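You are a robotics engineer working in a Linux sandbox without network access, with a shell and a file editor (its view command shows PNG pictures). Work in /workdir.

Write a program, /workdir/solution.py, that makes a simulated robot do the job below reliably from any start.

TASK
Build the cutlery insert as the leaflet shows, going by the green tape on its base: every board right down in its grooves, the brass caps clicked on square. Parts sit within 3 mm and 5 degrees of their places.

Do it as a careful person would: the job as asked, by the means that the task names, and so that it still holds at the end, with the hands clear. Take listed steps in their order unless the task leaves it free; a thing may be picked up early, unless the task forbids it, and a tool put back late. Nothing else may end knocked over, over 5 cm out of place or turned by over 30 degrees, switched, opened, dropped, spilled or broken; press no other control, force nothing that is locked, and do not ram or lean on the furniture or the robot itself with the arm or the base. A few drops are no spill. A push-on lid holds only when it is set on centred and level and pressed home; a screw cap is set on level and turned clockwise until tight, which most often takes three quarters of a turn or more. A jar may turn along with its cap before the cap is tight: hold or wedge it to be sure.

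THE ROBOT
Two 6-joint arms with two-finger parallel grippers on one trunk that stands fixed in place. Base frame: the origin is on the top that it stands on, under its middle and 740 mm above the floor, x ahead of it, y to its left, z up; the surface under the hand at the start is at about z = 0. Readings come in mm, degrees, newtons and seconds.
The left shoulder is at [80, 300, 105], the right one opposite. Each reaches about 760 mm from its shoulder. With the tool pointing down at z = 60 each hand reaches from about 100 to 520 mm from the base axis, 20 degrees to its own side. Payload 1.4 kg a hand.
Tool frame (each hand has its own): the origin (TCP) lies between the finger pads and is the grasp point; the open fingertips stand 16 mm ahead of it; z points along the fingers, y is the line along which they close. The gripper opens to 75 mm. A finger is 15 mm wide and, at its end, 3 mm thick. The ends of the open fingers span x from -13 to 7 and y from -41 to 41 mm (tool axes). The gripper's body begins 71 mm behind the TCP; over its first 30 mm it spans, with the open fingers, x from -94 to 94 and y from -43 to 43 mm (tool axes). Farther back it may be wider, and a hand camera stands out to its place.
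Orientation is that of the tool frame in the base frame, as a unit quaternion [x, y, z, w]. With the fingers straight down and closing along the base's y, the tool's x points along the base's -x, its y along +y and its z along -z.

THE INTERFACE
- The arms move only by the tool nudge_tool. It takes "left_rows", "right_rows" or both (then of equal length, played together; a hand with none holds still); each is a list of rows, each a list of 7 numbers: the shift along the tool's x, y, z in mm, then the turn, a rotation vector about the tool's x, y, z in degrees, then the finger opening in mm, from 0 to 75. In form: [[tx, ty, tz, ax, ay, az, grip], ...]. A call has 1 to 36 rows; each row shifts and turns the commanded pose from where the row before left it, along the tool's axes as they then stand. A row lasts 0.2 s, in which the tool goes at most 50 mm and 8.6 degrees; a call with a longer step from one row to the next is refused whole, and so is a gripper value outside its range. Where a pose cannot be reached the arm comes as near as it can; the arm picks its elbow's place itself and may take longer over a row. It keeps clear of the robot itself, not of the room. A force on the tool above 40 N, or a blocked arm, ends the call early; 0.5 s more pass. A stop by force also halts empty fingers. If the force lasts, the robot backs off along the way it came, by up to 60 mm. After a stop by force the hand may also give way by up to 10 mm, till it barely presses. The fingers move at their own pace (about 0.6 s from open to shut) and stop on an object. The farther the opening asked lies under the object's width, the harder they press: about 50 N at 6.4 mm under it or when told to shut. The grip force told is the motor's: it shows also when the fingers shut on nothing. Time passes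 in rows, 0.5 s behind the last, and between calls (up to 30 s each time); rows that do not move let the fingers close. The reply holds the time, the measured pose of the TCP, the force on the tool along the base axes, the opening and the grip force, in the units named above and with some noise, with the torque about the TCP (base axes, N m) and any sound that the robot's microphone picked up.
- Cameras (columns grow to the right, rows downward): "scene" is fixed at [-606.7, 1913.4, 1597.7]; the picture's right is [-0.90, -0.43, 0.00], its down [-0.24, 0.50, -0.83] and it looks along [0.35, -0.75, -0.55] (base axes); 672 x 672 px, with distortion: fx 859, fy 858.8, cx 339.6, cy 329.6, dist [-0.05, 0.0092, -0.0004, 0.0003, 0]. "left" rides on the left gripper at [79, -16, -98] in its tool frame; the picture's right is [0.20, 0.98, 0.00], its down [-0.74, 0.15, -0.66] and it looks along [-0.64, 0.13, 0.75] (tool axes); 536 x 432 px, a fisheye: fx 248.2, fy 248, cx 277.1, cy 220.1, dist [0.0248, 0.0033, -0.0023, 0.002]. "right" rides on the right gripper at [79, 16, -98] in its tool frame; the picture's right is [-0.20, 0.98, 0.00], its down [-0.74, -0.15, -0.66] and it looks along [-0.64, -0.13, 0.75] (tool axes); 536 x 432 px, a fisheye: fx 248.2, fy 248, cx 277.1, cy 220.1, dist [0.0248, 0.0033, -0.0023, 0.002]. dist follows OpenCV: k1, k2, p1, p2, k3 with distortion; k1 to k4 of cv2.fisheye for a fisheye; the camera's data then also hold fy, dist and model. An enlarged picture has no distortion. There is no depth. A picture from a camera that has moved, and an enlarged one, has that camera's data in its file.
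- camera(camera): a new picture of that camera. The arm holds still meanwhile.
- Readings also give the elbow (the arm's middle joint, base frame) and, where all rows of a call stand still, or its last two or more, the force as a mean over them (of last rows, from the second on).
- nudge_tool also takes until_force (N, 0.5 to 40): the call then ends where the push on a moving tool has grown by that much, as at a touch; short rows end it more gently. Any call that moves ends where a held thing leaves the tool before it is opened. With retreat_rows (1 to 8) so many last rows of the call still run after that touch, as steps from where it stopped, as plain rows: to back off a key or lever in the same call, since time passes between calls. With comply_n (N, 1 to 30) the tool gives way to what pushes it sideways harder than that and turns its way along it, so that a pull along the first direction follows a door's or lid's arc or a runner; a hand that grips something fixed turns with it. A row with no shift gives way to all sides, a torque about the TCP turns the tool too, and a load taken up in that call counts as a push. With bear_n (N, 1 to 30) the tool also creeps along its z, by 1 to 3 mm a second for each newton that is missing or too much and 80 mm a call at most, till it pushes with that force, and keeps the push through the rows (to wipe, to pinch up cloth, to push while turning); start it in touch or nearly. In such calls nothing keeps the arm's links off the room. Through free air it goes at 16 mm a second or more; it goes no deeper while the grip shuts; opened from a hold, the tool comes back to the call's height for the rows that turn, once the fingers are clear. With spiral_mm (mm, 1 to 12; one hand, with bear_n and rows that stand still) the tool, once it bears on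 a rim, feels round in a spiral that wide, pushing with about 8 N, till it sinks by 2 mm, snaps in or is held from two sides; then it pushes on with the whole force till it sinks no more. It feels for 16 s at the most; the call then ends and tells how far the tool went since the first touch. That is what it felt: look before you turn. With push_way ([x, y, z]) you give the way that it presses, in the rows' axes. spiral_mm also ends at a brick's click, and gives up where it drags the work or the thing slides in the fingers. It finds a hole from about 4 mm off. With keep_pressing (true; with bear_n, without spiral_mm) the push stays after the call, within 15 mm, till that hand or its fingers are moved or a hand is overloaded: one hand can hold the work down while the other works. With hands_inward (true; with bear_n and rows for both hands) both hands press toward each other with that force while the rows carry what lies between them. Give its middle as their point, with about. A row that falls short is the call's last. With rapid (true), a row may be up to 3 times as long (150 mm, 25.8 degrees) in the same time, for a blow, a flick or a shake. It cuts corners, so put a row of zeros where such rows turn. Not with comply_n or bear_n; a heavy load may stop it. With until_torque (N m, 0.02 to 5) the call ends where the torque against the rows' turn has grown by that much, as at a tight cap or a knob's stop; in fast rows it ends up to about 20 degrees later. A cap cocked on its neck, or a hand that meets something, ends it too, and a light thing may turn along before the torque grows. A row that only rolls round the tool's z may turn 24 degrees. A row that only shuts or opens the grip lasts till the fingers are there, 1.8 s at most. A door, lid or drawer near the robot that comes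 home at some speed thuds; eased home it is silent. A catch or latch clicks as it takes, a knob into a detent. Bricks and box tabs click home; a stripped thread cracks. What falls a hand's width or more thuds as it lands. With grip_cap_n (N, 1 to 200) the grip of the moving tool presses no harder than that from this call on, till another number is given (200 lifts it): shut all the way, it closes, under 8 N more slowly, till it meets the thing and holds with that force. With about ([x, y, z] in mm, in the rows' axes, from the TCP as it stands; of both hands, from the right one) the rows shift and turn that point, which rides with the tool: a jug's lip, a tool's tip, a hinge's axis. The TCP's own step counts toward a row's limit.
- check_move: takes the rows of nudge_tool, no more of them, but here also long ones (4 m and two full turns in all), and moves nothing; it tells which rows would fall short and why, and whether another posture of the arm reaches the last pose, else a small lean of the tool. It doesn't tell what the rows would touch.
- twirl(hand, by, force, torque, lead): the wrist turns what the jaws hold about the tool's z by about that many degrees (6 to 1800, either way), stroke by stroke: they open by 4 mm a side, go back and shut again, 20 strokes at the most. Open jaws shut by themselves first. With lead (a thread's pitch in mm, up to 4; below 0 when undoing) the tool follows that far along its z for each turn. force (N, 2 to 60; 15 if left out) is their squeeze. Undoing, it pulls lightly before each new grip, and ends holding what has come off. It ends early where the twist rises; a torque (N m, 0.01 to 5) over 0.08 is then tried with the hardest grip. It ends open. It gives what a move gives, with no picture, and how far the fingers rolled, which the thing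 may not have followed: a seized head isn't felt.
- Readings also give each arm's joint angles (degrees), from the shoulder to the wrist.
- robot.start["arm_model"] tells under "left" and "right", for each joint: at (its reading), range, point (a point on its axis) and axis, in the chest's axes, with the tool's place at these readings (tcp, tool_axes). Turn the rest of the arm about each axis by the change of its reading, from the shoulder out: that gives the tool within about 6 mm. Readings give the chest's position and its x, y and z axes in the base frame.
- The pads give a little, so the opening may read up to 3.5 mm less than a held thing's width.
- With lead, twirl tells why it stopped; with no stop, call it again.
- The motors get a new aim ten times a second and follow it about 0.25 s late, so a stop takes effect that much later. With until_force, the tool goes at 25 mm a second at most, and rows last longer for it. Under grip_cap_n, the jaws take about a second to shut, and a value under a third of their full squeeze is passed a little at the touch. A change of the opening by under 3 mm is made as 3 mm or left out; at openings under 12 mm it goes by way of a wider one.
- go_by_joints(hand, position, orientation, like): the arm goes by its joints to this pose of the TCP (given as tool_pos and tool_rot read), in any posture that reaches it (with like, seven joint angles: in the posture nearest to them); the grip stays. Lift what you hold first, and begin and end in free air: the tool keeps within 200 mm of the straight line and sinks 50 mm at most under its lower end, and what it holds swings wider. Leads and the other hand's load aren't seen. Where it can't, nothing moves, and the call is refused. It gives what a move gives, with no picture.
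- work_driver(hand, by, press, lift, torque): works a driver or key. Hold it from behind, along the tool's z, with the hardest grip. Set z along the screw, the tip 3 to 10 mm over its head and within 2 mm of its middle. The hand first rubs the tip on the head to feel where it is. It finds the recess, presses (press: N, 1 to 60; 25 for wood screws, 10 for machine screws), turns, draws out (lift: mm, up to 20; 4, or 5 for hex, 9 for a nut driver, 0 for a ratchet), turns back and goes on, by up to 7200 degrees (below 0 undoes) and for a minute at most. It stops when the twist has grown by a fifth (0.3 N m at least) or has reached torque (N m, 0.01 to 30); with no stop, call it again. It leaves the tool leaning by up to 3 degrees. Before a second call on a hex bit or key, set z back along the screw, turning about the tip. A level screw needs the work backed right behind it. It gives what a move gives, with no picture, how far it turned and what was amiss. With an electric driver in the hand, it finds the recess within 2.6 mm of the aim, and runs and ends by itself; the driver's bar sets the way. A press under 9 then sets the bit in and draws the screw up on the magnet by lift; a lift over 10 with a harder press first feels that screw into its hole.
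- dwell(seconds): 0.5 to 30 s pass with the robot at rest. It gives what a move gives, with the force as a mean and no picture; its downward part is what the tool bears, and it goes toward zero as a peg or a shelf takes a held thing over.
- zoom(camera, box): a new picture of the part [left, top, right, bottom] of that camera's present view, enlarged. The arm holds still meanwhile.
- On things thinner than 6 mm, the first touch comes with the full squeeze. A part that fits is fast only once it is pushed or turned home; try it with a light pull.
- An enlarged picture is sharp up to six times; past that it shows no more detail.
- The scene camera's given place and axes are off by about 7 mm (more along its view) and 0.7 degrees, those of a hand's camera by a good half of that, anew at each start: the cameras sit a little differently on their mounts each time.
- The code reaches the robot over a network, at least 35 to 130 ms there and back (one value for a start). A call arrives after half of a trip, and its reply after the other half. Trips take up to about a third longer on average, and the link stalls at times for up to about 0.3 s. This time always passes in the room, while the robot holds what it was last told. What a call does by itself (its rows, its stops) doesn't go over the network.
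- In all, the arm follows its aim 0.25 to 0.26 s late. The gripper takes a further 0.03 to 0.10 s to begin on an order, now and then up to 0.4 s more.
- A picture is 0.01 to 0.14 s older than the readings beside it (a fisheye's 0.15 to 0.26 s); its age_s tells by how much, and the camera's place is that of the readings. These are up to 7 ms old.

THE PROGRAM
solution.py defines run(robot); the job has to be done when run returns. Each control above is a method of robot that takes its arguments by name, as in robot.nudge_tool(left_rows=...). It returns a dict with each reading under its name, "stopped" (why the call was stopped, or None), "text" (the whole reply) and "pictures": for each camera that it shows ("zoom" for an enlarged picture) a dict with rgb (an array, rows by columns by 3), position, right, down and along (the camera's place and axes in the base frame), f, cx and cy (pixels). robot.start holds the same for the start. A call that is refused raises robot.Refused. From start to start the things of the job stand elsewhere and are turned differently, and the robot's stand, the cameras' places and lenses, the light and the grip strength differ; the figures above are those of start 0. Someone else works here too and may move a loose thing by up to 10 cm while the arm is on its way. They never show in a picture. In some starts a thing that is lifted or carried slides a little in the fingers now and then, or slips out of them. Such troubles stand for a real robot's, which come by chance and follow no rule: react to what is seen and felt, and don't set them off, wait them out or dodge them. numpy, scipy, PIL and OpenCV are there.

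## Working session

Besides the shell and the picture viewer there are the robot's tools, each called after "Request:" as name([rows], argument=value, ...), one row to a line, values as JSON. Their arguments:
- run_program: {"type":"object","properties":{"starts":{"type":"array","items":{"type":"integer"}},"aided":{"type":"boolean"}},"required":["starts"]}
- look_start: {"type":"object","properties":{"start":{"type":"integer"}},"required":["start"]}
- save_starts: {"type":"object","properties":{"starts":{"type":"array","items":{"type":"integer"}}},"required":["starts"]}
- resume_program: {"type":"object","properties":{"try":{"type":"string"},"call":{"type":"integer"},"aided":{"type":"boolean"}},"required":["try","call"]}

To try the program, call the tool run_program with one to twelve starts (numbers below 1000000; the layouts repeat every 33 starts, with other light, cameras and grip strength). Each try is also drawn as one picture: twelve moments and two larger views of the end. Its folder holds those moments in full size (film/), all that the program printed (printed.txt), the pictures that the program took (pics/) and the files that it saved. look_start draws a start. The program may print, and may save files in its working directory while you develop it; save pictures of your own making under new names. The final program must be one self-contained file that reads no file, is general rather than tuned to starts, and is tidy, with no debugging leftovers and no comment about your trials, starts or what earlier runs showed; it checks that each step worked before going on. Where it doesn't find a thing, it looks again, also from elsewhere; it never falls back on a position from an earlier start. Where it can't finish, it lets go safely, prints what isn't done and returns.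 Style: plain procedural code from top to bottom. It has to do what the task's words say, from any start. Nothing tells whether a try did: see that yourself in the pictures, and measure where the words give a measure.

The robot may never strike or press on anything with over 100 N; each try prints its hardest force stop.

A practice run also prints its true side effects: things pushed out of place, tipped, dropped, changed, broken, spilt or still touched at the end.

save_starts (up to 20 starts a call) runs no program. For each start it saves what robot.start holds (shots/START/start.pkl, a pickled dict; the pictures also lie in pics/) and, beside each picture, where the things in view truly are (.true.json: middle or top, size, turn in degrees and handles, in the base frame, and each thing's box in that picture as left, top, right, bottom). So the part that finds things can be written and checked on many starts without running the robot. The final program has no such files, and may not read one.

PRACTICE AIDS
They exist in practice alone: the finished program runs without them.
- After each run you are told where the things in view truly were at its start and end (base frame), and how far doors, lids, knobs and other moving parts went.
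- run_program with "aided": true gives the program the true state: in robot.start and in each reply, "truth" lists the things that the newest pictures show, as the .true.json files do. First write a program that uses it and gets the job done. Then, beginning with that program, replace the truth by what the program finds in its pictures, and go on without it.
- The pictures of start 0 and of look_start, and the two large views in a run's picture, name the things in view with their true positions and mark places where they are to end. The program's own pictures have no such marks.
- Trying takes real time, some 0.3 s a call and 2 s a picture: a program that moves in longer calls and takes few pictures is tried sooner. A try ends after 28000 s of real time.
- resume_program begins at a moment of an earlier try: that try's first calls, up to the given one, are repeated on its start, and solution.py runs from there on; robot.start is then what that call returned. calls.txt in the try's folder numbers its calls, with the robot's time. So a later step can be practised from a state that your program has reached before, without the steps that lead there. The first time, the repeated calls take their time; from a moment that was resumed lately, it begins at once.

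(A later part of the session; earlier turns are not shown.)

```bash
cd /workdir && cat src/10_head.py src/20_parts.py
```

```text
"""Builds the cutlery insert: four walls, three dividers, seven slats and four brass caps.

The hand cameras find every part. Edge models of the parts are fitted to enlarged pictures, which
calibrates the arms against the base, guides each grasp and lines a held part up with its grooves.
Lengths are in mm, angles in degrees; poses are 4 x 4 matrices in the robot's base frame.
"""
import itertools
from types import SimpleNamespace

import cv2
import numpy as np
from numpy.linalg import inv, norm
from scipy import ndimage
from scipy.optimize import linear_sum_assignment
from scipy.spatial.transform import Rotation

W = SimpleNamespace()   # what is known of the robot and the bench during a run


class Trouble(Exception):
    """A step did not work as planned."""


# ---------------------------------------------------------------- poses

def turn(x=0.0, y=0.0, z=0.0):
    """Pose that turns by a rotation vector."""
    T = np.eye(4)
    T[:3, :3] = cv2.Rodrigues(np.radians([x, y, z]))[0]
    return T


def shift(x=0.0, y=0.0, z=0.0):
    T = np.eye(4)
    T[:3, 3] = x, y, z
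    return T


def twist(v):
    """Pose from three shifts and a rotation vector."""
    return shift(*v[:3]) @ turn(*v[3:])


def untwist(T):
    return np.r_[T[:3, 3], np.degrees(Rotation.from_matrix(T[:3, :3]).as_rotvec())]


def apply(T, points):
    return np.asarray(points, float) @ T[:3, :3].T + T[:3, 3]


def heading(T):
    return np.degrees(np.arctan2(T[1, 0], T[0, 0]))


def upright(x, y, z, yaw):
    return shift(x, y, z) @ turn(z=yaw)


def between(A, B, share):
    T = A @ turn(*untwist(inv(A) @ B)[3:] * share)
    T[:3, 3] += (B - A)[:3, 3] * share
    return T


def pointing(x, y, z, yaw, pitch=0.0, roll=0.0):
    """Tool pose, fingers down, camera looking along yaw; pitch leans the fingers that way too."""
    return upright(x, y, z, yaw) @ turn(y=180 - pitch) @ turn(x=roll)


# ---------------------------------------------------------------- the arms

SIDE = {"left": 1, "right": -1}
LINKS = np.array([264.0, 252.3, 74.0])
ELBOW_BEND = 13.76
WRIST = np.array([-44.0, 0.0, -166.3])      # wrist centre in the tool frame
JOINT_LOW = np.array([-148.0, -88.0, 24.0, -88.0, 2.0, -118.0])
JOINT_HIGH = np.array([173.0, 118.0, 175.0, 88.0, 178.0, 118.0])


def forward(hand, q):
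    side = SIDE[hand]
    slopes = np.radians([q[1], q[1] + q[2] - ELBOW_BEND, q[1] + q[2] + q[3]])
    return (shift(*W.shoulder[hand]) @ turn(z=-side * q[0])
            @ shift(20 + np.sin(slopes) @ LINKS, 0, np.cos(slopes) @ LINKS) @ turn(y=np.degrees(slopes[2]))
            @ turn(x=side * (90 - q[4])) @ turn(z=-side * q[5]) @ shift(*-WRIST))


def inverse(hand, T):
    """Joint angles for a tool pose; a pose out of reach gives an elbow angle below its range."""
    side = SIDE[hand]
    wrist = apply(T, WRIST) - W.shoulder[hand]
    swing = np.degrees(np.arctan2(wrist[1], wrist[0]))
    R = turn(z=-swing)[:3, :3] @ T[:3, :3]
    slope = np.arctan2(R[0, 2], R[2, 2]) % (2 * np.pi)
    out = np.hypot(wrist[0], wrist[1]) - 20 - LINKS[2] * np.sin(slope)
    up = wrist[2] - LINKS[2] * np.cos(slope)
    cosine = (out ** 2 + up ** 2 - LINKS[0] ** 2 - LINKS[1] ** 2) / (2 * LINKS[0] * LINKS[1])
    bend = np.arccos(np.clip(cosine, -1, 1))
    upper = np.arctan2(out, up) - np.arctan2(LINKS[1] * np.sin(bend), LINKS[0] + LINKS[1] * np.cos(bend))
    upper, elbow = np.degrees(upper), np.degrees(bend) + ELBOW_BEND
    return np.array([-side * swing, upper, elbow, np.degrees(slope) - upper - elbow,
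                     90 + side * np.degrees(np.arcsin(np.clip(R[1, 2], -1, 1))),
                     -side * np.degrees(np.arctan2(R[1, 0], R[1, 1]))])


def other_hand(hand):
    return "left" if hand == "right" else "right"


def joints(hand):
    return np.delete(W.reading[hand + "_joint angles"], 2)


def read_pose(hand):
    T = shift(*W.reading[hand + "_tool_pos"])
    T[:3, :3] = Rotation.from_quat(W.reading[hand + "_tool_rot"]).as_matrix()
    return T


def arm_errors(hand, state=None):
    """The calibrated joint offsets of an arm and the shift of its camera."""
    errors = (W.state if state is None else state)[3:].reshape(2, 12)[int(hand == "right")]
    return errors[:6], twist(errors[6:])


def true_camera(hand, q, given, state=None):
    offsets, slip = arm_errors(hand, state)
    return forward(hand, q + offsets) @ inv(forward(hand, q)) @ given @ slip


def tool(hand):
    """Where the fingers truly are."""
    return true_camera(hand, joints(hand), read_pose(hand) @ W.mount[hand]) @ inv(W.camera[hand])


def tool_at(hand, q):
    """Where the fingers truly are at these joint readings."""
    offsets, slip = arm_errors(hand)
    return forward(hand, q + offsets) @ W.mount[hand] @ slip @ inv(W.camera[hand])


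def joints_for(hand, T):
    """The joint readings at which the fingers are truly at T."""
    offsets, slip = arm_errors(hand)
    return inverse(hand, T @ W.camera[hand] @ inv(W.mount[hand] @ slip)) - offsets


def leeway(hand, T):
    """Degrees left to the nearest joint limit."""
    q = joints_for(hand, T)
    return min((q - JOINT_LOW).min(), (JOINT_HIGH - q).min())


# ---------------------------------------------------------------- the parts, as sets of boxes

MAT, FELT, OAK, WALNUT, BEECH, BRASS, TAPE, PAPER = range(8)
COLOURS = np.log([[108, 138, 130], [155, 165, 192], [222, 175, 112], [135, 88, 70], [235, 215, 182],
                  [175, 142, 40], [55, 170, 85], [250, 250, 250]])
FEATURES = np.array([[1 / 6, 1 / 6, 1 / 6], [1, -1, 0], [0, -1, 1]])    # brightness, red and blue of a log colour
FLOOR = 8.0                 # top of the base plate
POST_X, POST_Y, POST_TOP = 128.0, 188.0, FLOOR + 50
ROW, COLUMN = 60.0, 94.0    # pitch of the grooves
SIZE = {"long wall": (363, 12, 50), "short wall": (243, 12, 50), "divider": (251, 12, 46),
        "slat": (89, 6, 46), "cap": (28, 28, 12)}
ALIKE = {"long wall": (0,), "short wall": (0,), "divider": (0, 180), "slat": (0, 180), "cap": (0, 90, 180, 270)}
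UNLIKE = {"long wall": (0, 180), "short wall": (0, 180), "divider": (0,), "slat": (0,), "cap": (0, 22, 45, 68)}
MISTAKEN = {"long wall": (0, COLUMN, -COLUMN), "short wall": (0, ROW, -ROW), "divider": (0, ROW, -ROW), "slat": (0,), "cap": (0,)}
VARIANTS = {kind: [upright(x, 0, 0, yaw) for x in MISTAKEN[kind] for yaw in UNLIKE[kind]] for kind in SIZE}
LEAFLET_WIDTH, LEAFLET_DEPTH, LEAFLET_LEAN = 425, 200, 30
MATERIAL = {"long wall": OAK, "short wall": OAK, "divider": WALNUT, "slat": BEECH, "cap": BRASS}


def box(xs, ys, zs, material, sharp=True):
    return [min(xs), min(ys), min(zs), max(xs), max(ys), max(zs), material, sharp]


def base_boxes():
    """The base, its long sides along y and its tape towards -x and +y."""
    boxes = [box((-140, 140), (-200, 200), (0, FLOOR), OAK), box((-122, 122), (-182, 182), (6, FLOOR + 0.2), FELT),
             box((-97, -73), (116, 166), (6, FLOOR + 0.3), TAPE)]
    for sx, sy in itertools.product((1, -1), repeat=2):
        for xs, ys in (((3.5, 12), (-12, 12)), ((-12, 12), (3.5, 12)), ((-6, 12), (-6, 12)), ((-12, -3.5), (-12, -3.5))):
            boxes.append(box(sx * np.add(POST_X, xs), sy * np.add(POST_Y, ys), (FLOOR, POST_TOP), OAK))
        boxes.append(box(sx * np.add(POST_X, (-5, 5)), sy * np.add(POST_Y, (-5, 5)), (FLOOR, POST_TOP + 8), BEECH, False))
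    return boxes


def part_boxes(kind):
    """A part with its origin in the middle of its top, x along it; a wall has its grooves towards +y."""
    length, _, height = SIZE[kind]
    material = MATERIAL[kind]
    if kind == "cap":
        return [box((-14, 14), (-14, 14), (-12, -1.5), BRASS), box((-12.5, 12.5), (-12.5, 12.5), (-12, 0), BRASS)]
    if kind == "slat":
        return [box((-44.5, 44.5), (-3, 3), (-40, 0), BEECH), box((-43, 43), (-1.5, 1.5), (-46, -40), BEECH, False)]
    pitch = COLUMN if kind == "long wall" else ROW
    shoulder = length / 2 - (4 if kind == "divider" else 6)
    cuts = [-shoulder] + [k * pitch + d for k in (-1, 0, 1) for d in (-3.5, 3.5)] + [shoulder]
    web = (-2 if kind == "divider" else -6, 2)
    boxes = [box(cuts[i:i + 2], web if i % 2 else (-6, 6), (-height, 0), material) for i in range(7)]
    return boxes + [box((s * shoulder, s * length / 2), (-3, 3), (6 - height, 0), material) for s in (1, -1)]


def edge_points(boxes):
    """Points on the sharp edges of the boxes: place, direction and the length each stands for."""
    rows = {}
    for b in boxes[boxes[:, 7] > 0]:
        for axis, i, j in itertools.product(range(3), (0, 1), (0, 1)):
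            length = b[3 + axis] - b[axis]
            count = int(length / (0.9 if length < 7 else 1.4 if length < 13 else 2.5 if length < 51 else 5))
            for k in range(count if length > 2.6 else 0):
                share = np.roll([(k + 0.5) / count, i, j], axis)
                point = b[:3] + share * (b[3:6] - b[:3])
                if norm(point - b[:3]) > 0:
                    rows[tuple(point.round(1))] = [*point, *np.eye(3)[axis], length / count]
    rows = np.array(list(rows.values()))
    filled = 0
    for a, b in itertools.product((0.1, -0.1), repeat=2):
        probe = (rows[:, :3] + a * np.roll(rows[:, 3:6], 1, 1) + b * np.roll(rows[:, 3:6], 2, 1))[:, None]
        filled = filled + ((probe > boxes[:, :3]) & (probe < boxes[:, 3:6])).all(2).any(1)
    return rows[filled % 2 == 1]


def in_groove(kind, points):
    """Which of these points on a part's surface lie in the shade of a groove."""
    x, y, z = np.abs(points).T
    if kind == "base":
        x, y = x - POST_X, y - POST_Y
        return (z > FLOOR + 1) & (z < POST_TOP - 0.1) & (np.maximum(x, y) < 3.6) & (np.maximum(x, y) > -3.6) & (np.minimum(x, y) > -11.9)
    if kind in ("slat", "cap", "leaflet"):
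        return np.zeros(len(points), bool)
    pitch = COLUMN if kind == "long wall" else ROW
    return (np.minimum(x, np.abs(x - pitch)) < 3.6) & (y < 5.9) & (z > 0.1)


BOXES = {kind: np.array(part_boxes(kind), float) for kind in SIZE}
BOXES["base"] = np.array(base_boxes(), float)
BOXES["leaflet"] = np.array([box((0, 2), (-LEAFLET_WIDTH / 2, LEAFLET_WIDTH / 2), (0, 308), PAPER)], float)
EDGES = {kind: edge_points(boxes) for kind, boxes in BOXES.items()}
BOUNDS = {kind: np.r_[boxes[:, :3].min(0), boxes[:, 3:6].max(0)] for kind, boxes in BOXES.items()}


def corners(kind):
    return np.array(list(itertools.product(*BOUNDS[kind].reshape(2, 3).T)))


def base_pose(state=None):
    x, y, yaw = (W.state if state is None else state)[:3]
    return upright(x, y, 0, yaw)


def pose_of(part):
    """A part's pose is kept relative to the hand that holds it, or else to the base."""
    holders = [hand for hand in SIDE if W.held[hand] is part]
    return (tool(holders[0]) if holders else base_pose()) @ part.pose


def scenery(parts):
    return [(part.kind, pose_of(part)) for part in parts]
```

```bash
cd /workdir && cat src/30_vision.py src/35_space.py
```

```text
# ---------------------------------------------------------------- pictures and edge fitting

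FINGER = np.array([(5, 0, 17), (5, 3, 17), (-6, 0, 17), (-6, 3, 17), (5, 25, -44), (5, 25, -58), (5, 0, -58),
                   (-75, 0, -58), (-75, 25, -58)], float)
PALM = np.array([*itertools.product((-80, 3), (-62, 62), (-57, -100)), (-16, 30, -150), (-16, -30, -150)], float)
CUBE = np.array(list(itertools.product((-1, 1), repeat=3)))
WIDE = (0.0, -0.2, 1.0)     # windows of a hand camera: middle and half width, as tangents
NEAR = (0.0, -0.6, 0.55)
SIDES = ((-0.7, -0.45, 0.7), (0.7, -0.45, 0.7))


def given_camera(picture):
    T = shift(*picture["position"])
    T[:3, :3] = Rotation.from_matrix(np.c_[picture["right"], picture["down"], picture["along"]]).as_matrix()
    return T


def project(view, points):
    local = (points - view.pose[:3, 3]) @ view.pose[:3, :3]
    return local[..., :2] / np.maximum(local[..., 2:], 1e-3) * view.f + view.centre


def rays(view, pixels):
    return np.c_[(pixels - view.centre) / view.f, np.ones(len(pixels))] @ view.pose[:3, :3].T


def outline_in(view, points):
    """The convex outline in a picture of those points that lie ahead of its camera."""
    ahead = points[apply(inv(view.pose), points)[:, 2] > 5]
    return cv2.convexHull(np.clip(project(view, ahead) if len(ahead) else [[-9, -9]], -2e4, 2e4).astype(np.int32))


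def fisheye_pixel(hand, x, y):
    lens = W.lens[hand]
    angle = np.arctan(np.hypot(x, y)) + 1e-9
    return np.array([lens["cx"], lens["cy"]]) + (lens["f"] * angle * (1 + lens["dist"][0] * angle ** 2)
                                                 / np.tan(angle) * np.array([x, y]))


def shoot(hand, window):
    """An enlarged picture from a hand's camera, with its calibrated pose and a mask of the gripper."""
    x, y, half = window
    pixels = np.array([[fisheye_pixel(hand, x + i, y + j) for i in (-half, half)] for j in (-half, half)])
    limit = np.array(W.lens[hand]["rgb"].shape[1::-1])
    low = np.clip([pixels[:, 0, 0].mean(), pixels[0, :, 1].mean()], 0, limit - 20)
    high = np.clip([pixels[:, 1, 0].mean(), pixels[1, :, 1].mean()], low + 20, limit)
    frame = np.r_[low, high].round().astype(int).tolist()
    picture = W.robot.zoom(camera=hand, box=frame)["pictures"]["zoom"]
    view = SimpleNamespace(hand=hand, rgb=picture["rgb"], f=picture["f"], centre=np.array([picture["cx"], picture["cy"]]),
                           joints=joints(hand), given=given_camera(picture), pose=W.camera[hand])
    free = np.ones(view.rgb.shape[:2], np.uint8)
    finger = FINGER + [0, W.reading[hand + "_opening"] / 2, 0]
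    for points in (finger, finger * [1, -1, 1], PALM):
        cv2.fillConvexPoly(free, outline_in(view, points), 0)
    view.gripper = free == 0
    view.pose = true_camera(hand, view.joints, view.given)
    for points in arm_hulls(other_hand(hand)) + arm_hulls(hand)[:2] + [apply(shift(z=450), CUBE * (45, 45, 450))]:
        if apply(inv(view.pose), points)[:, 2].min() > 5:
            cv2.fillConvexPoly(free, outline_in(view, points), 0)
    view.free = cv2.distanceTransform(free, cv2.DIST_L2, 3) > 3 + view.f / 90
    return view


def window_on(hand, points, margin):
    """The window that shows these points from where the hand is."""
    local = apply(inv(tool(hand) @ W.camera[hand]), points)
    tangents = np.clip(local[:, :2] / np.maximum(local[:, 2:], 10), (-1.4, -1.2), (1.4, 0.7))
    low, high = tangents.min(0), tangents.max(0)
    return (*(low + high) / 2, (high - low).max() / 2 + margin / max(local[:, 2].mean(), 60))


def box_hits(origin, directions, boxes):
    with np.errstate(divide="ignore", invalid="ignore"):
        a = (boxes[:, :3] - origin) / directions[:, None]
        b = (boxes[:, 3:6] - origin) / directions[:, None]
    entries = np.minimum(a, b)
    entry = entries.max(2)
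    return np.where((entry <= np.maximum(a, b).min(2)) & (entry > 0), entry, np.inf), entries


def cast(view, pixels, scene):
    """Depth, expected log colour and index in the scene of what these pixels show."""
    eye, directions = view.pose[:3, 3], rays(view, pixels)
    depth = np.full(len(pixels), np.inf)
    colour = np.tile(COLOURS[MAT], (len(pixels), 1))
    owner = np.full(len(pixels), -1)
    for index, (kind, T) in enumerate(scene):
        origin, local = apply(inv(T), eye), directions @ T[:3, :3]
        near = np.flatnonzero(box_hits(origin, local, BOUNDS[kind][None])[0][:, 0] < depth)
        if len(near):
            hits, entries = box_hits(origin, local[near], BOXES[kind])
            first, each = hits.argmin(1), np.arange(len(near))
            front = hits[each, first] < depth[near]
            near, first, each = near[front], first[front], each[front]
            shade = (kind != "cap") * 0.35 * (1 - np.abs(T[2, entries[each, first].argmax(1)]))
            depth[near], owner[near] = hits[each, first], index
            shade += 0.5 * in_groove(kind, origin + depth[near, None] * local[near])
            colour[near] = COLOURS[BOXES[kind][first, 6].astype(int)] - shade[:, None]
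    return depth, colour, owner


def in_view(view, pixels, border=5):
    size = len(view.rgb)
    cells = np.clip(pixels, 0, size - 1).astype(int)
    return ((pixels > border) & (pixels < size - 1 - border)).all(-1) & view.free[cells[..., 1], cells[..., 0]]


def visible_edges(view, things, others):
    """The things' edge points that should show: place, direction, pixel, normal, colour step and weight."""
    scene = things + others
    points = np.vstack([apply(T, EDGES[kind][:, :3]) for kind, T in things])
    steps = np.vstack([EDGES[kind][:, 3:6] * EDGES[kind][:, 6:] @ T[:3, :3].T for kind, T in things])
    pixels = project(view, points)
    keep = np.flatnonzero(in_view(view, pixels))
    keep = keep[cast(view, pixels[keep], scene)[0] > (points[keep] - view.pose[:3, 3]) @ view.pose[:3, 2] - 0.3]
    points, steps, pixels = points[keep], steps[keep], pixels[keep]
    along = project(view, points + steps) - pixels
    length = norm(along, axis=1) + 1e-6
    normals = along[:, ::-1] * [-1, 1] / length[:, None]
    change = (cast(view, pixels + 1.5 * normals, scene)[1] - cast(view, pixels - 1.5 * normals, scene)[1]) @ FEATURES.T
    contrast = norm(change, axis=1)
    keep = contrast > 0.1
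    return SimpleNamespace(points=points[keep], steps=steps[keep], pixels=pixels[keep], normals=normals[keep],
                           channels=(change[keep] / contrast[keep, None]) @ FEATURES, contrast=contrast[keep],
                           weights=np.minimum(length[keep] / 4, 1))


def edge_profiles(view, edges, reach):
    """How much the picture changes in the expected way, from -reach to reach pixels across each edge point."""
    image = cv2.GaussianBlur(view.rgb.astype(np.float32), (0, 0), 0.7 + reach / 30) + 8
    across = np.arange(-reach - 1, reach + 2)[:, None] * edges.normals[:, None]
    colours = 0
    for step in (-1.5, 0, 1.5):
        grid = (edges.pixels + step * edges.normals[:, ::-1] * [1, -1])[:, None] + across
        colours = colours + cv2.remap(image, grid.astype(np.float32), None, cv2.INTER_LINEAR, borderMode=cv2.BORDER_REPLICATE)
    level = ndimage.uniform_filter1d(colours, 9, axis=1, mode="nearest")[:, 1:-1]
    return np.einsum("nkc,nc->nk", (colours[:, 2:] - colours[:, :-2]) / level, edges.channels) * (1 + reach / 30)


def edge_offsets(view, edges, reach):
    """Distance in pixels from each edge point to the best edge in the picture, and that edge's strength (0 to 1)."""
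    profiles = edge_profiles(view, edges, reach + 1)
    before, middle, after = profiles[:, :-2], profiles[:, 1:-1], profiles[:, 2:]
    offsets = np.arange(-reach, reach + 1)
    peaks = middle * ((middle >= before) & (middle >= after))
    at = np.arange(len(peaks)), (peaks * (1 - 0.5 * np.abs(offsets) / reach)).argmax(1)
    fine = 0.5 * (before[at] - after[at]) / np.minimum(before[at] - 2 * middle[at] + after[at], -1e-6)
    return offsets[at[1]] + np.clip(fine, -1, 1), np.clip(peaks[at] / (0.03 + 0.15 * edges.contrast), 0, 1)


def edge_slopes(view, edges, frame):
    """Pixels that each edge point moves along its normal for a twist of the things about the frame."""
    local = (edges.points - view.pose[:3, 3]) @ view.pose[:3, :3]
    slope = np.c_[edges.normals, -(edges.normals * local[:, :2]).sum(1) / local[:, 2]] * view.f / local[:, 2:]
    slope = slope @ view.pose[:3, :3].T @ frame[:3, :3]
    return np.c_[slope, np.radians(np.cross(apply(inv(frame), edges.points), slope))]


def fit(views, things, others, frame, spread, reaches):
    """Moves the things as one, with the frame, until their edges lie on those in the pictures.

    spread is the doubt about the frame's pose (six deviations or a covariance) and reaches are the shrinking
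    search ranges in mm. Gives the frame's pose, its covariance and the share of the edges that were found."""
    prior = inv(spread if np.ndim(spread) == 2 else np.diag(np.square(spread, dtype=float)))
    found = SimpleNamespace(pose=frame, cov=inv(prior), share=0.0, count=0.0)
    for reach in reaches:
        moved = [(kind, found.pose @ inv(frame) @ T) for kind, T in things]
        rows = []
        for view in views:
            edges = visible_edges(view, moved, others)
            if len(edges.points) > 3:
                slopes = edge_slopes(view, edges, found.pose)
                span = int(np.clip(reach * np.median(norm(slopes[:, :3], axis=1)), 3, 45))
                offsets, strength = edge_offsets(view, edges, span)
                rows.append(np.c_[slopes, offsets, strength, edges.weights, np.full(len(offsets), span)])
        if not rows:
            return SimpleNamespace(pose=frame, cov=inv(prior), share=0.0, count=0.0)
        rows = np.vstack(rows)
        slopes, (offsets, strength, weights, span) = rows[:, :6], rows[:, 6:].T
        away, step = untwist(inv(frame) @ found.pose), np.zeros(6)
        for width in (1.0, 0.6, 0.4, 0.3, 0.2, 0.2):
            misfit = (offsets - slopes @ step) / np.maximum(width * span, 1.0)
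            trust = weights * strength ** 2 / (1 + misfit ** 2) ** 2 / (span / 2) ** 2
            information = slopes.T @ (slopes * trust[:, None]) + prior
            step = np.linalg.solve(information, slopes.T @ (trust * offsets) - prior @ away)
        agree = (np.abs(offsets - slopes @ step) < np.maximum(1.5, 0.6 * norm(slopes[:, :3], axis=1))) & (strength > 0.4)
        found = SimpleNamespace(pose=found.pose @ twist(step), cov=inv(information),
                                share=weights @ agree / weights.sum(), count=weights @ agree)
    return found


def edge_evidence(view, edges, pixels, blur):
    """From 0 to 1: how well the picture shows each edge at these pixels (trials by edge points by 2)."""
    image = cv2.GaussianBlur(view.rgb.astype(np.float32), (0, 0), blur) + 8
    ahead, behind = (cv2.remap(image, (pixels + step * edges.normals).astype(np.float32), None, cv2.INTER_LINEAR,
                               borderMode=cv2.BORDER_REPLICATE) for step in (blur, -blur))
    change = np.einsum("knc,nc->kn", np.log(ahead / behind), edges.channels)
    return np.clip(change / (0.05 + 0.25 * edges.contrast), -0.5, 1) * in_view(view, pixels)


def slide(views, kind, T, others, reach):
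    """Slides a board along itself to where its grooves and ends are seen. Gives the pose and how well they show."""
    shifts = np.arange(-reach, reach + 0.1, 0.4)
    score, total = np.zeros(len(shifts)), 1e-6
    for view in views:
        edges = visible_edges(view, [(kind, T)], others)
        across = np.abs(edges.steps @ T[:3, 0]) < 0.1
        if across.any():
            moved = project(view, edges.points + shifts[:, None, None] * T[:3, 0])
            speed = np.abs(((project(view, edges.points + T[:3, 0]) - edges.pixels) * edges.normals).sum(1))
            weights = across * edges.weights * np.minimum(speed, 2) ** 2
            score += edge_evidence(view, edges, moved, 1.5) @ weights
            total += weights.sum()
    best = np.argmax(ndimage.gaussian_filter1d(score, 1) / total - 0.1 * np.abs(shifts) / reach)
    return T @ shift(shifts[best]), score[best] / max(total, 8)


def carried_doubt(spread, source, frame):
    """Covariance, about the frame, of a pose error with this spread about the source."""
    T = inv(frame) @ source
    carry = np.kron(np.eye(2), T[:3, :3])
    carry[:3, 3:] = np.radians(np.cross(T[:3, 3], T[:3, :3].T).T)
    return carry @ np.diag(np.square(spread)) @ carry.T


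# ---------------------------------------------------------------- room to move

def gripper_balls(opening):
    """Balls (place and radius) that cover a gripper, in its tool frame."""
    balls = [(87, y, -107, 22) for y in (-17, 17)] + [(45, 0, -125, 12), (-44, 0, -125, 38), (-44, 0, -170, 42)]
    balls += [(x, y, -76, 20) for x in (-62, -36, -10) for y in (-44, -15, 15, 44)]
    for z, side in itertools.product((16, 8, 0, -10, -24, -40, -56), (1, -1)):
        up = 16 - z
        for x, y in itertools.product(np.linspace(-6 - 0.93 * up, 5, 2 + up // 14), (0, min(3 + 0.33 * up, 25))):
            balls.append((x, side * (opening / 2 + y), z, 0))
    return np.array(balls, float)


def part_balls(kind, T):
    """Points along the edges of a part."""
    low, high = BOUNDS[kind].reshape(2, 3)
    xs = np.linspace(low[0], high[0], int((high[0] - low[0]) / 14) + 2)
    points = apply(T, list(itertools.product(xs, (low[1], high[1]), (low[2], high[2]))))
    return np.c_[points, np.zeros(len(points))]


def arm_balls(hand, q):
    """Balls along the upper arm and the forearm."""
    slopes = np.radians([q[1], q[1] + q[2] - ELBOW_BEND, q[1] + q[2] + q[3]])
    knots = np.cumsum([(20, 0, 0), *(LINKS[:, None] * np.c_[np.sin(slopes), np.zeros(3), np.cos(slopes)])], axis=0)
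    points = np.vstack([np.linspace(knots[i], knots[i + 1], n) for i, n in enumerate((5, 5, 2))])
    return np.c_[apply(shift(*W.shoulder[hand]) @ turn(z=-SIDE[hand] * q[0]), points), np.full(len(points), 48)]


def arm_hulls(hand):
    """Sets of points whose hulls cover an arm: its foot, its links and its gripper."""
    knots = [W.shoulder[hand] * (1, 1, 0.4), *arm_balls(hand, joints(hand))[[0, 4, 9, 11], :3]]
    links = [np.vstack([a + 45 * CUBE, b + 45 * CUBE]) for a, b in zip(knots, knots[1:])]
    return links + [apply(tool(hand), CUBE * (98, 65, 108) + (12, 0, -92))]


def solid(T, bounds):
    """An obstacle: the way into its own frame, and its half sizes."""
    low, high = np.reshape(bounds, (2, 3))
    return inv(T @ shift(*(low + high) / 2)), (high - low) / 2


def obstacles(hand, but=(), arms=True):
    """Everything that this hand must not meet, with or without the other arm."""
    base = base_pose()
    other = other_hand(hand)
    solids = [solid(np.eye(4), (-900, -2000, -200, 1500, 2000, 0)), solid(np.eye(4), (-45, -45, 0, 45, 45, 900))]
    solids += [solid(shift(*W.shoulder[h]), (-55, -55, -110, 55, 55, 30)) for h in SIDE]
    if arms:
        solids += [solid(shift(*ball[:3]), np.repeat([-45, 45], 3)) for ball in arm_balls(other, joints(other))]
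        solids.append(solid(tool(other), (-85, -65, -200, 110, 65, 16)))
    if W.base_known:
        solids.append(solid(base, (-140, -200, 0, 140, 200, FLOOR)))
        for x, y in itertools.product((POST_X, -POST_X), (POST_Y, -POST_Y)):
            solids += [solid(base @ shift(x, y), (-12, -12, 0, 12, 12, POST_TOP)),
                       solid(base @ shift(x, y), (-4, -4, 0, 4, 4, POST_TOP + 8))]
    solids += [solid(pose_of(part), BOUNDS[part.kind]) for part in W.parts
               if part is not W.held[hand] and not any(part is spared for spared in but)]
    solids += W.fixtures
    return np.array([way for way, _ in solids]), np.array([half for _, half in solids])


def gap(balls, solids):
    """Least distance of the balls from the obstacles; below 0 where they meet."""
    ways, halves = solids
    beyond = np.abs(balls[:, :3] @ ways[:, :3, :3].transpose(0, 2, 1) + ways[:, None, :3, 3]) - halves[:, None]
    return (norm(np.maximum(beyond, 0), axis=2) + np.minimum(beyond.max(2), 0) - balls[:, 3]).min()


def placed(balls, T):
    return np.c_[apply(T, balls[:, :3]), balls[:, 3]]
```

```bash
cd /workdir && cat src/40_motion.py src/50_calibrate.py
```

```text
# ---------------------------------------------------------------- moving

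REST = np.array([-80.0, -10, 85, 80, 90, 0])
DITHER = np.outer((1, -0.8, 0.6, -0.4, 0.25, -0.12, 0), (0.5, 0.5, -0.7, 1, 1, 1))


def move(hand, aims, opening=None):
    """Plays commanded poses, one a row, and then some rows at rest."""
    W.opening[hand] = W.opening[hand] if opening is None else float(opening)
    rows = []
    for aim in aims:
        step = untwist(inv(W.aim[hand]) @ aim)
        count = int(max(norm(step[:3]) / 45, norm(step[3:]) / 8)) + 1
        poses = [between(W.aim[hand], aim, k / count) for k in range(count + 1)]
        rows += [untwist(inv(A) @ B).tolist() + [W.opening[hand]] for A, B in zip(poses, poses[1:])]
        W.aim[hand] = aim
    rows += [[0.0] * 6 + [W.opening[hand]]] * (2 if aims else 4)
    for first in range(0, len(rows), 36):
        W.reading = W.robot.nudge_tool(**{hand + "_rows": rows[first:first + 36]})
        W.heard += W.reading["text"].partition("heard:")[2]
        if W.reading["stopped"]:
            LOG("STOP", W.reading["text"][:300].replace("\n", "|"), W.reading["text"].partition("heard:")[2], W.reading[hand + "_opening"])
            W.aim[hand], W.lag[hand] = read_pose(hand), np.zeros(6)
            raise Trouble("the %s hand was stopped: %s" % (hand, W.reading["stopped"]))


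def command(hand, q):
    """The commanded pose at which the joints come to rest at q."""
    return forward(hand, np.clip(q + W.lag[hand], JOINT_LOW - [1, 1, 6, 1, 1, 1], JOINT_HIGH + 1))


def aim_for(hand, T):
    return command(hand, joints_for(hand, T))


def note_lag(hand):
    """In free air: remembers how far the joints rest from their command."""
    W.lag[hand] = inverse(hand, W.aim[hand]) - inverse(hand, read_pose(hand))


def straight(hand, T, step):
    """Commanded poses along a straight line from the present command to T."""
    start = tool_at(hand, inverse(hand, W.aim[hand]) - W.lag[hand])
    way = untwist(inv(start) @ T)
    count = int(max(norm(way[:3]) / step, norm(way[3:]) / 4)) + 1
    return [aim_for(hand, between(start, T, k / count)) for k in range(1, count + 1)]


def dither(hand, T, size=1.0):
    """Commanded poses that sway ever less about T, so that the joints' friction leaves the hand right there."""
    q = joints_for(hand, T)
    return [command(hand, q + size * sway) for sway in DITHER]


def settle(hand, T, size=1.0, opening=None):
    move(hand, straight(hand, T, 15) + dither(hand, T, size), opening)
    note_lag(hand)


def joint_line(knots):
    """Joint angles along the knots, in steps of one row, slower at both ends."""
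    lengths = np.r_[0, np.cumsum([max(np.abs(b - a) / (3.5, 3.5, 4, 6, 6, 7)) + 1e-6 for a, b in zip(knots, knots[1:])])]
    shares = np.linspace(0, 1, int(1.25 * lengths[-1]) + 3)
    shares = shares - 0.08 * np.sin(2 * np.pi * shares)
    return np.array([np.interp(shares * lengths[-1], lengths, angles) for angles in np.transpose(knots)]).T


def route(hand, T):
    """Joint angles of a free way to T: the direct one, or a raised one."""
    start, end = joints(hand), np.clip(joints_for(hand, T), JOINT_LOW, JOINT_HIGH)
    solids = obstacles(hand)
    balls = gripper_balls(W.opening[hand])
    if W.held[hand]:
        balls = np.vstack([balls, part_balls(W.held[hand].kind, W.held[hand].pose)])

    def room(q):
        return gap(np.vstack([placed(balls, tool_at(hand, q)), arm_balls(hand, q)[2:]]), solids)

    def raised(q, by):
        return np.clip(q - [0, by, 0, 0, 0, 0], JOINT_LOW, JOINT_HIGH)

    def spare(line):
        """The least room beyond what is wanted; less is wanted near an end that is tight itself."""
        places = np.array([tool_at(hand, q)[:3, 3] for q in line])
        wanted = np.minimum(*(free - 4 + 0.25 * norm(places - places[i], axis=1) for i, free in ends))
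        return (np.array([room(q) for q in line]) - np.minimum(wanted, 25)).min()

    ends = (0, room(start)), (-1, room(end))
    ways = [[raised(start, by), raised(end, by)] for by in (0, 4, 8, 13, 20)]
    for upper, elbow in ((0, 90), (-20, 110), (15, 65), (-30, 90)):
        folded = [np.array([q[0], upper, elbow, 70, 90, q[5]]) for q in (start, end)]
        ways += [[raised(start, 8), via, raised(end, 8)] for via in (np.mean(folded, 0), *folded)]
        ways.append([raised(start, 8), *folded, raised(end, 8)])
    tried = []
    for way in ways:
        line = joint_line([start, *way, end])
        tried.append((spare(line), line))
        if tried[-1][0] >= 0:
            break
    least, line = max(tried, key=lambda each: each[0])
    LOG("route", hand, len(tried), least, len(line), start, end) if len(tried) > 4 else None
    if least < -15:
        raise Trouble("no free way for the %s hand" % hand)
    return line[1:]


def travel(hand, T, opening=None, exact=False):
    """Goes through free air to T, or as near as the joints allow."""
    aims = [command(hand, q) for q in route(hand, T)] + (dither(hand, T) if exact else [])
    move(hand, aims, opening)
    if exact:
        note_lag(hand)


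def rest_pose(hand):
    return tool_at(hand, REST)


def use(hand):
    """Makes room for this hand by sending the other one to its rest."""
    other = other_hand(hand)
    if np.abs(joints(other) - REST).max() > 5:
        travel(other, rest_pose(other))


def anchor(hand, T):
    """Goes to a pose by the joints, which makes the commanded pose known."""
    aim = aim_for(hand, T)
    W.reading = W.robot.go_by_joints(hand=hand, position=aim[:3, 3].tolist(),
                                     orientation=Rotation.from_matrix(aim[:3, :3]).as_quat().tolist())
    W.aim[hand] = aim


def setup(robot):
    W.robot, W.reading, W.lens = robot, robot.start, robot.start["pictures"]
    W.heard, W.lost_at = "", None
    W.state, W.chance = np.zeros(27), np.random.default_rng(0)
    W.doubt = np.diag(np.square([40, 40, 5] + 2 * [1, 1, 1, 2.5, 2.5, 2.5, 4, 4, 4, 0.5, 0.5, 0.5]))
    W.base_known, W.parts, W.fixtures, W.leaflet, W.tint = False, [], [], [], {}
    W.shoulder, W.mount, W.camera, W.aim, W.lag, W.opening, W.held = {}, {}, {}, {}, {}, {}, {}
    for hand in SIDE:
        model = robot.start["arm_model"][hand]
        W.shoulder[hand] = np.add(robot.start["chest position"], [*model["point"][0][:2], model["point"][1][2]])
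        W.mount[hand] = inv(read_pose(hand)) @ given_camera(robot.start["pictures"][hand])
        W.camera[hand], W.aim[hand] = W.mount[hand], read_pose(hand)
        W.lag[hand], W.opening[hand], W.held[hand] = np.zeros(6), 75.0, None


# ---------------------------------------------------------------- calibration

ARM_NOISE = (1.0, 1.0, 1.0, 0.3, 0.3, 0.3)      # what the calibration cannot explain of a camera's pose


def reaches_for(doubt):
    """Shrinking search ranges for a fit whose start is this far off."""
    return [reach for reach in (32, 22, 14, 9, 6, 4) if reach < 3 * doubt] + [2.5, 1.5, 1]


def see_base(views):
    """Fits the base with what is built into it and refines the calibration.

    Gives the pose at which the base appears from this place of the hand, or None."""
    view = views[0]

    def seen_with(state):
        return inv(true_camera(view.hand, view.joints, view.given, state)) @ base_pose(state)

    expected = inv(seen_with(W.state))
    slopes = np.array([10 * untwist(expected @ seen_with(W.state + step / 10)) for step in np.eye(len(W.state))]).T
    doubt = slopes @ W.doubt @ slopes.T + carried_doubt(ARM_NOISE, view.pose, base_pose())
    built = [("base", base_pose())] + scenery(part for part in W.parts if part.slot and part.kind != "cap")
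    loose = scenery(part for part in W.parts if not part.slot or part.kind == "cap")
    start, off = base_pose(), np.sqrt(np.trace(doubt[:3, :3]))
    for size in (1, 0.4, 0.15) if off > 12 else ():
        trials = [start @ twist(v) for v in size * W.chance.multivariate_normal(np.zeros(6), doubt, 600)]
        start = trials[np.argmax(felt_match(view, trials))]
    built = [(kind, start @ inv(base_pose()) @ T) for kind, T in built]
    found = fit(views, built, loose, start, doubt, reaches_for(min(off, 6)))
    LOG("base", view.hand, found, untwist(inv(base_pose()) @ found.pose), views=views, scene=[(k, found.pose @ inv(start) @ T) for k, T in built], others=loose)
    if found.share < 0.4 or found.count < 60:
        return None
    seen = inv(view.pose) @ found.pose
    gain = W.doubt @ slopes.T @ inv(doubt)
    W.state = W.state + gain @ untwist(inv(base_pose()) @ found.pose)
    W.doubt = W.doubt - gain @ (doubt - found.cov) @ gain.T + np.diag(W.doubt.diagonal()) * 2e-4
    return refresh(views)[0].pose @ seen


def fingertip_ray(view, tip):
    """Direction, in the camera's frame, of the very end of the dark grey finger that should be at tip."""
    view.pose = W.camera[view.hand]
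    light, red, _ = tints(view)
    light, red, size = cv2.GaussianBlur(light, (0, 0), 1), cv2.GaussianBlur(red, (0, 0), 2.5), len(light)
    behind = np.percentile(light[size // 6:size // 2, size // 3:-size // 3], 35)
    labels, _ = ndimage.label(ndimage.binary_opening((light < behind - 0.27) & (np.abs(red - 0.02) < 0.12), iterations=3))
    outward = project(view, tip) - project(view, tip + [0, np.sign(tip[1]), -5])
    outward /= norm(outward)
    ends = []
    for label in np.unique(labels[-size // 4])[1:]:
        pixels = np.argwhere(labels == label)[:, ::-1]
        far = pixels @ outward
        ends.append(pixels[far > far.max() - 0.005 * view.f].mean(0) + 0.002 * view.f * outward)
    end = min(ends, key=lambda end: norm(end - project(view, tip)), default=view.centre)
    LOG("tip", end, views=[view], mark=end)
    return np.r_[(end - view.centre) / view.f, 1]


def camera_by_fingers(hand):
    """Where the camera sits relative to the fingers, from their tips at two openings; None if they show badly."""
    tips, directions = [], []
    for opening in (75, 16):
        move(hand, [], opening)
        for side in (1, -1):
            tip = np.array([4.5, side * (W.reading[hand + "_opening"] / 2 + 1.25), 16])
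            local = apply(inv(W.camera[hand]), tip)
            direction = fingertip_ray(shoot(hand, (*local[:2] / local[2], 0.2)), tip)
            tips.append(tip)
            directions.append(W.mount[hand][:3, :3] @ direction / norm(direction))
    across = np.array([np.eye(3) - np.outer(d, d) for d in directions])
    place = np.linalg.solve(across.sum(0), np.einsum("nij,nj->i", across, tips))
    misfit = np.abs(np.einsum("nij,nj->ni", across, tips - place)).max()
    LOG("fingers", hand, place - W.mount[hand][:3, 3], misfit)
    return place if misfit < 1.2 and norm(place - W.mount[hand][:3, 3]) < 16 else None


def calibrate_fingers(hand):
    """Looks at the fingertips against plain ground until two places of the hand agree on them."""
    solids, plain, options = obstacles(hand, arms=False), W.bare | footprint("base", base_pose(), 0), []
    for q in VIEWPOINTS:
        T = tool_at(hand, q)
        eye = (T @ W.camera[hand])[:3, 3]
        ways = apply(T, list(itertools.product((-12, 5, 22), range(-54, 55, 6), (16,)))) - eye
        clutter = 1 - under(eye - ways * eye[2] / np.minimum(ways[:, 2:], -1), plain).mean()
        if clutter < 0.3 and gap(placed(gripper_balls(75), T), solids) > 40:
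            options.append((1000 * clutter + norm(q - joints(hand)), q))
    places = []
    for _, q in sorted(options, key=lambda option: option[0])[:8]:
        travel(hand, tool_at(hand, q), 75)
        place = camera_by_fingers(hand)
        if place is not None:
            close = [other for other in places if norm(other - place) < 1.5]
            places.append(place)
            if close:
                places = close + [place]
                break
    if not places:
        raise Trouble("the %s fingertips are not to be seen" % hand)
    W.camera[hand] = shift(*np.median(places, axis=0) - W.mount[hand][:3, 3]) @ W.mount[hand]
```

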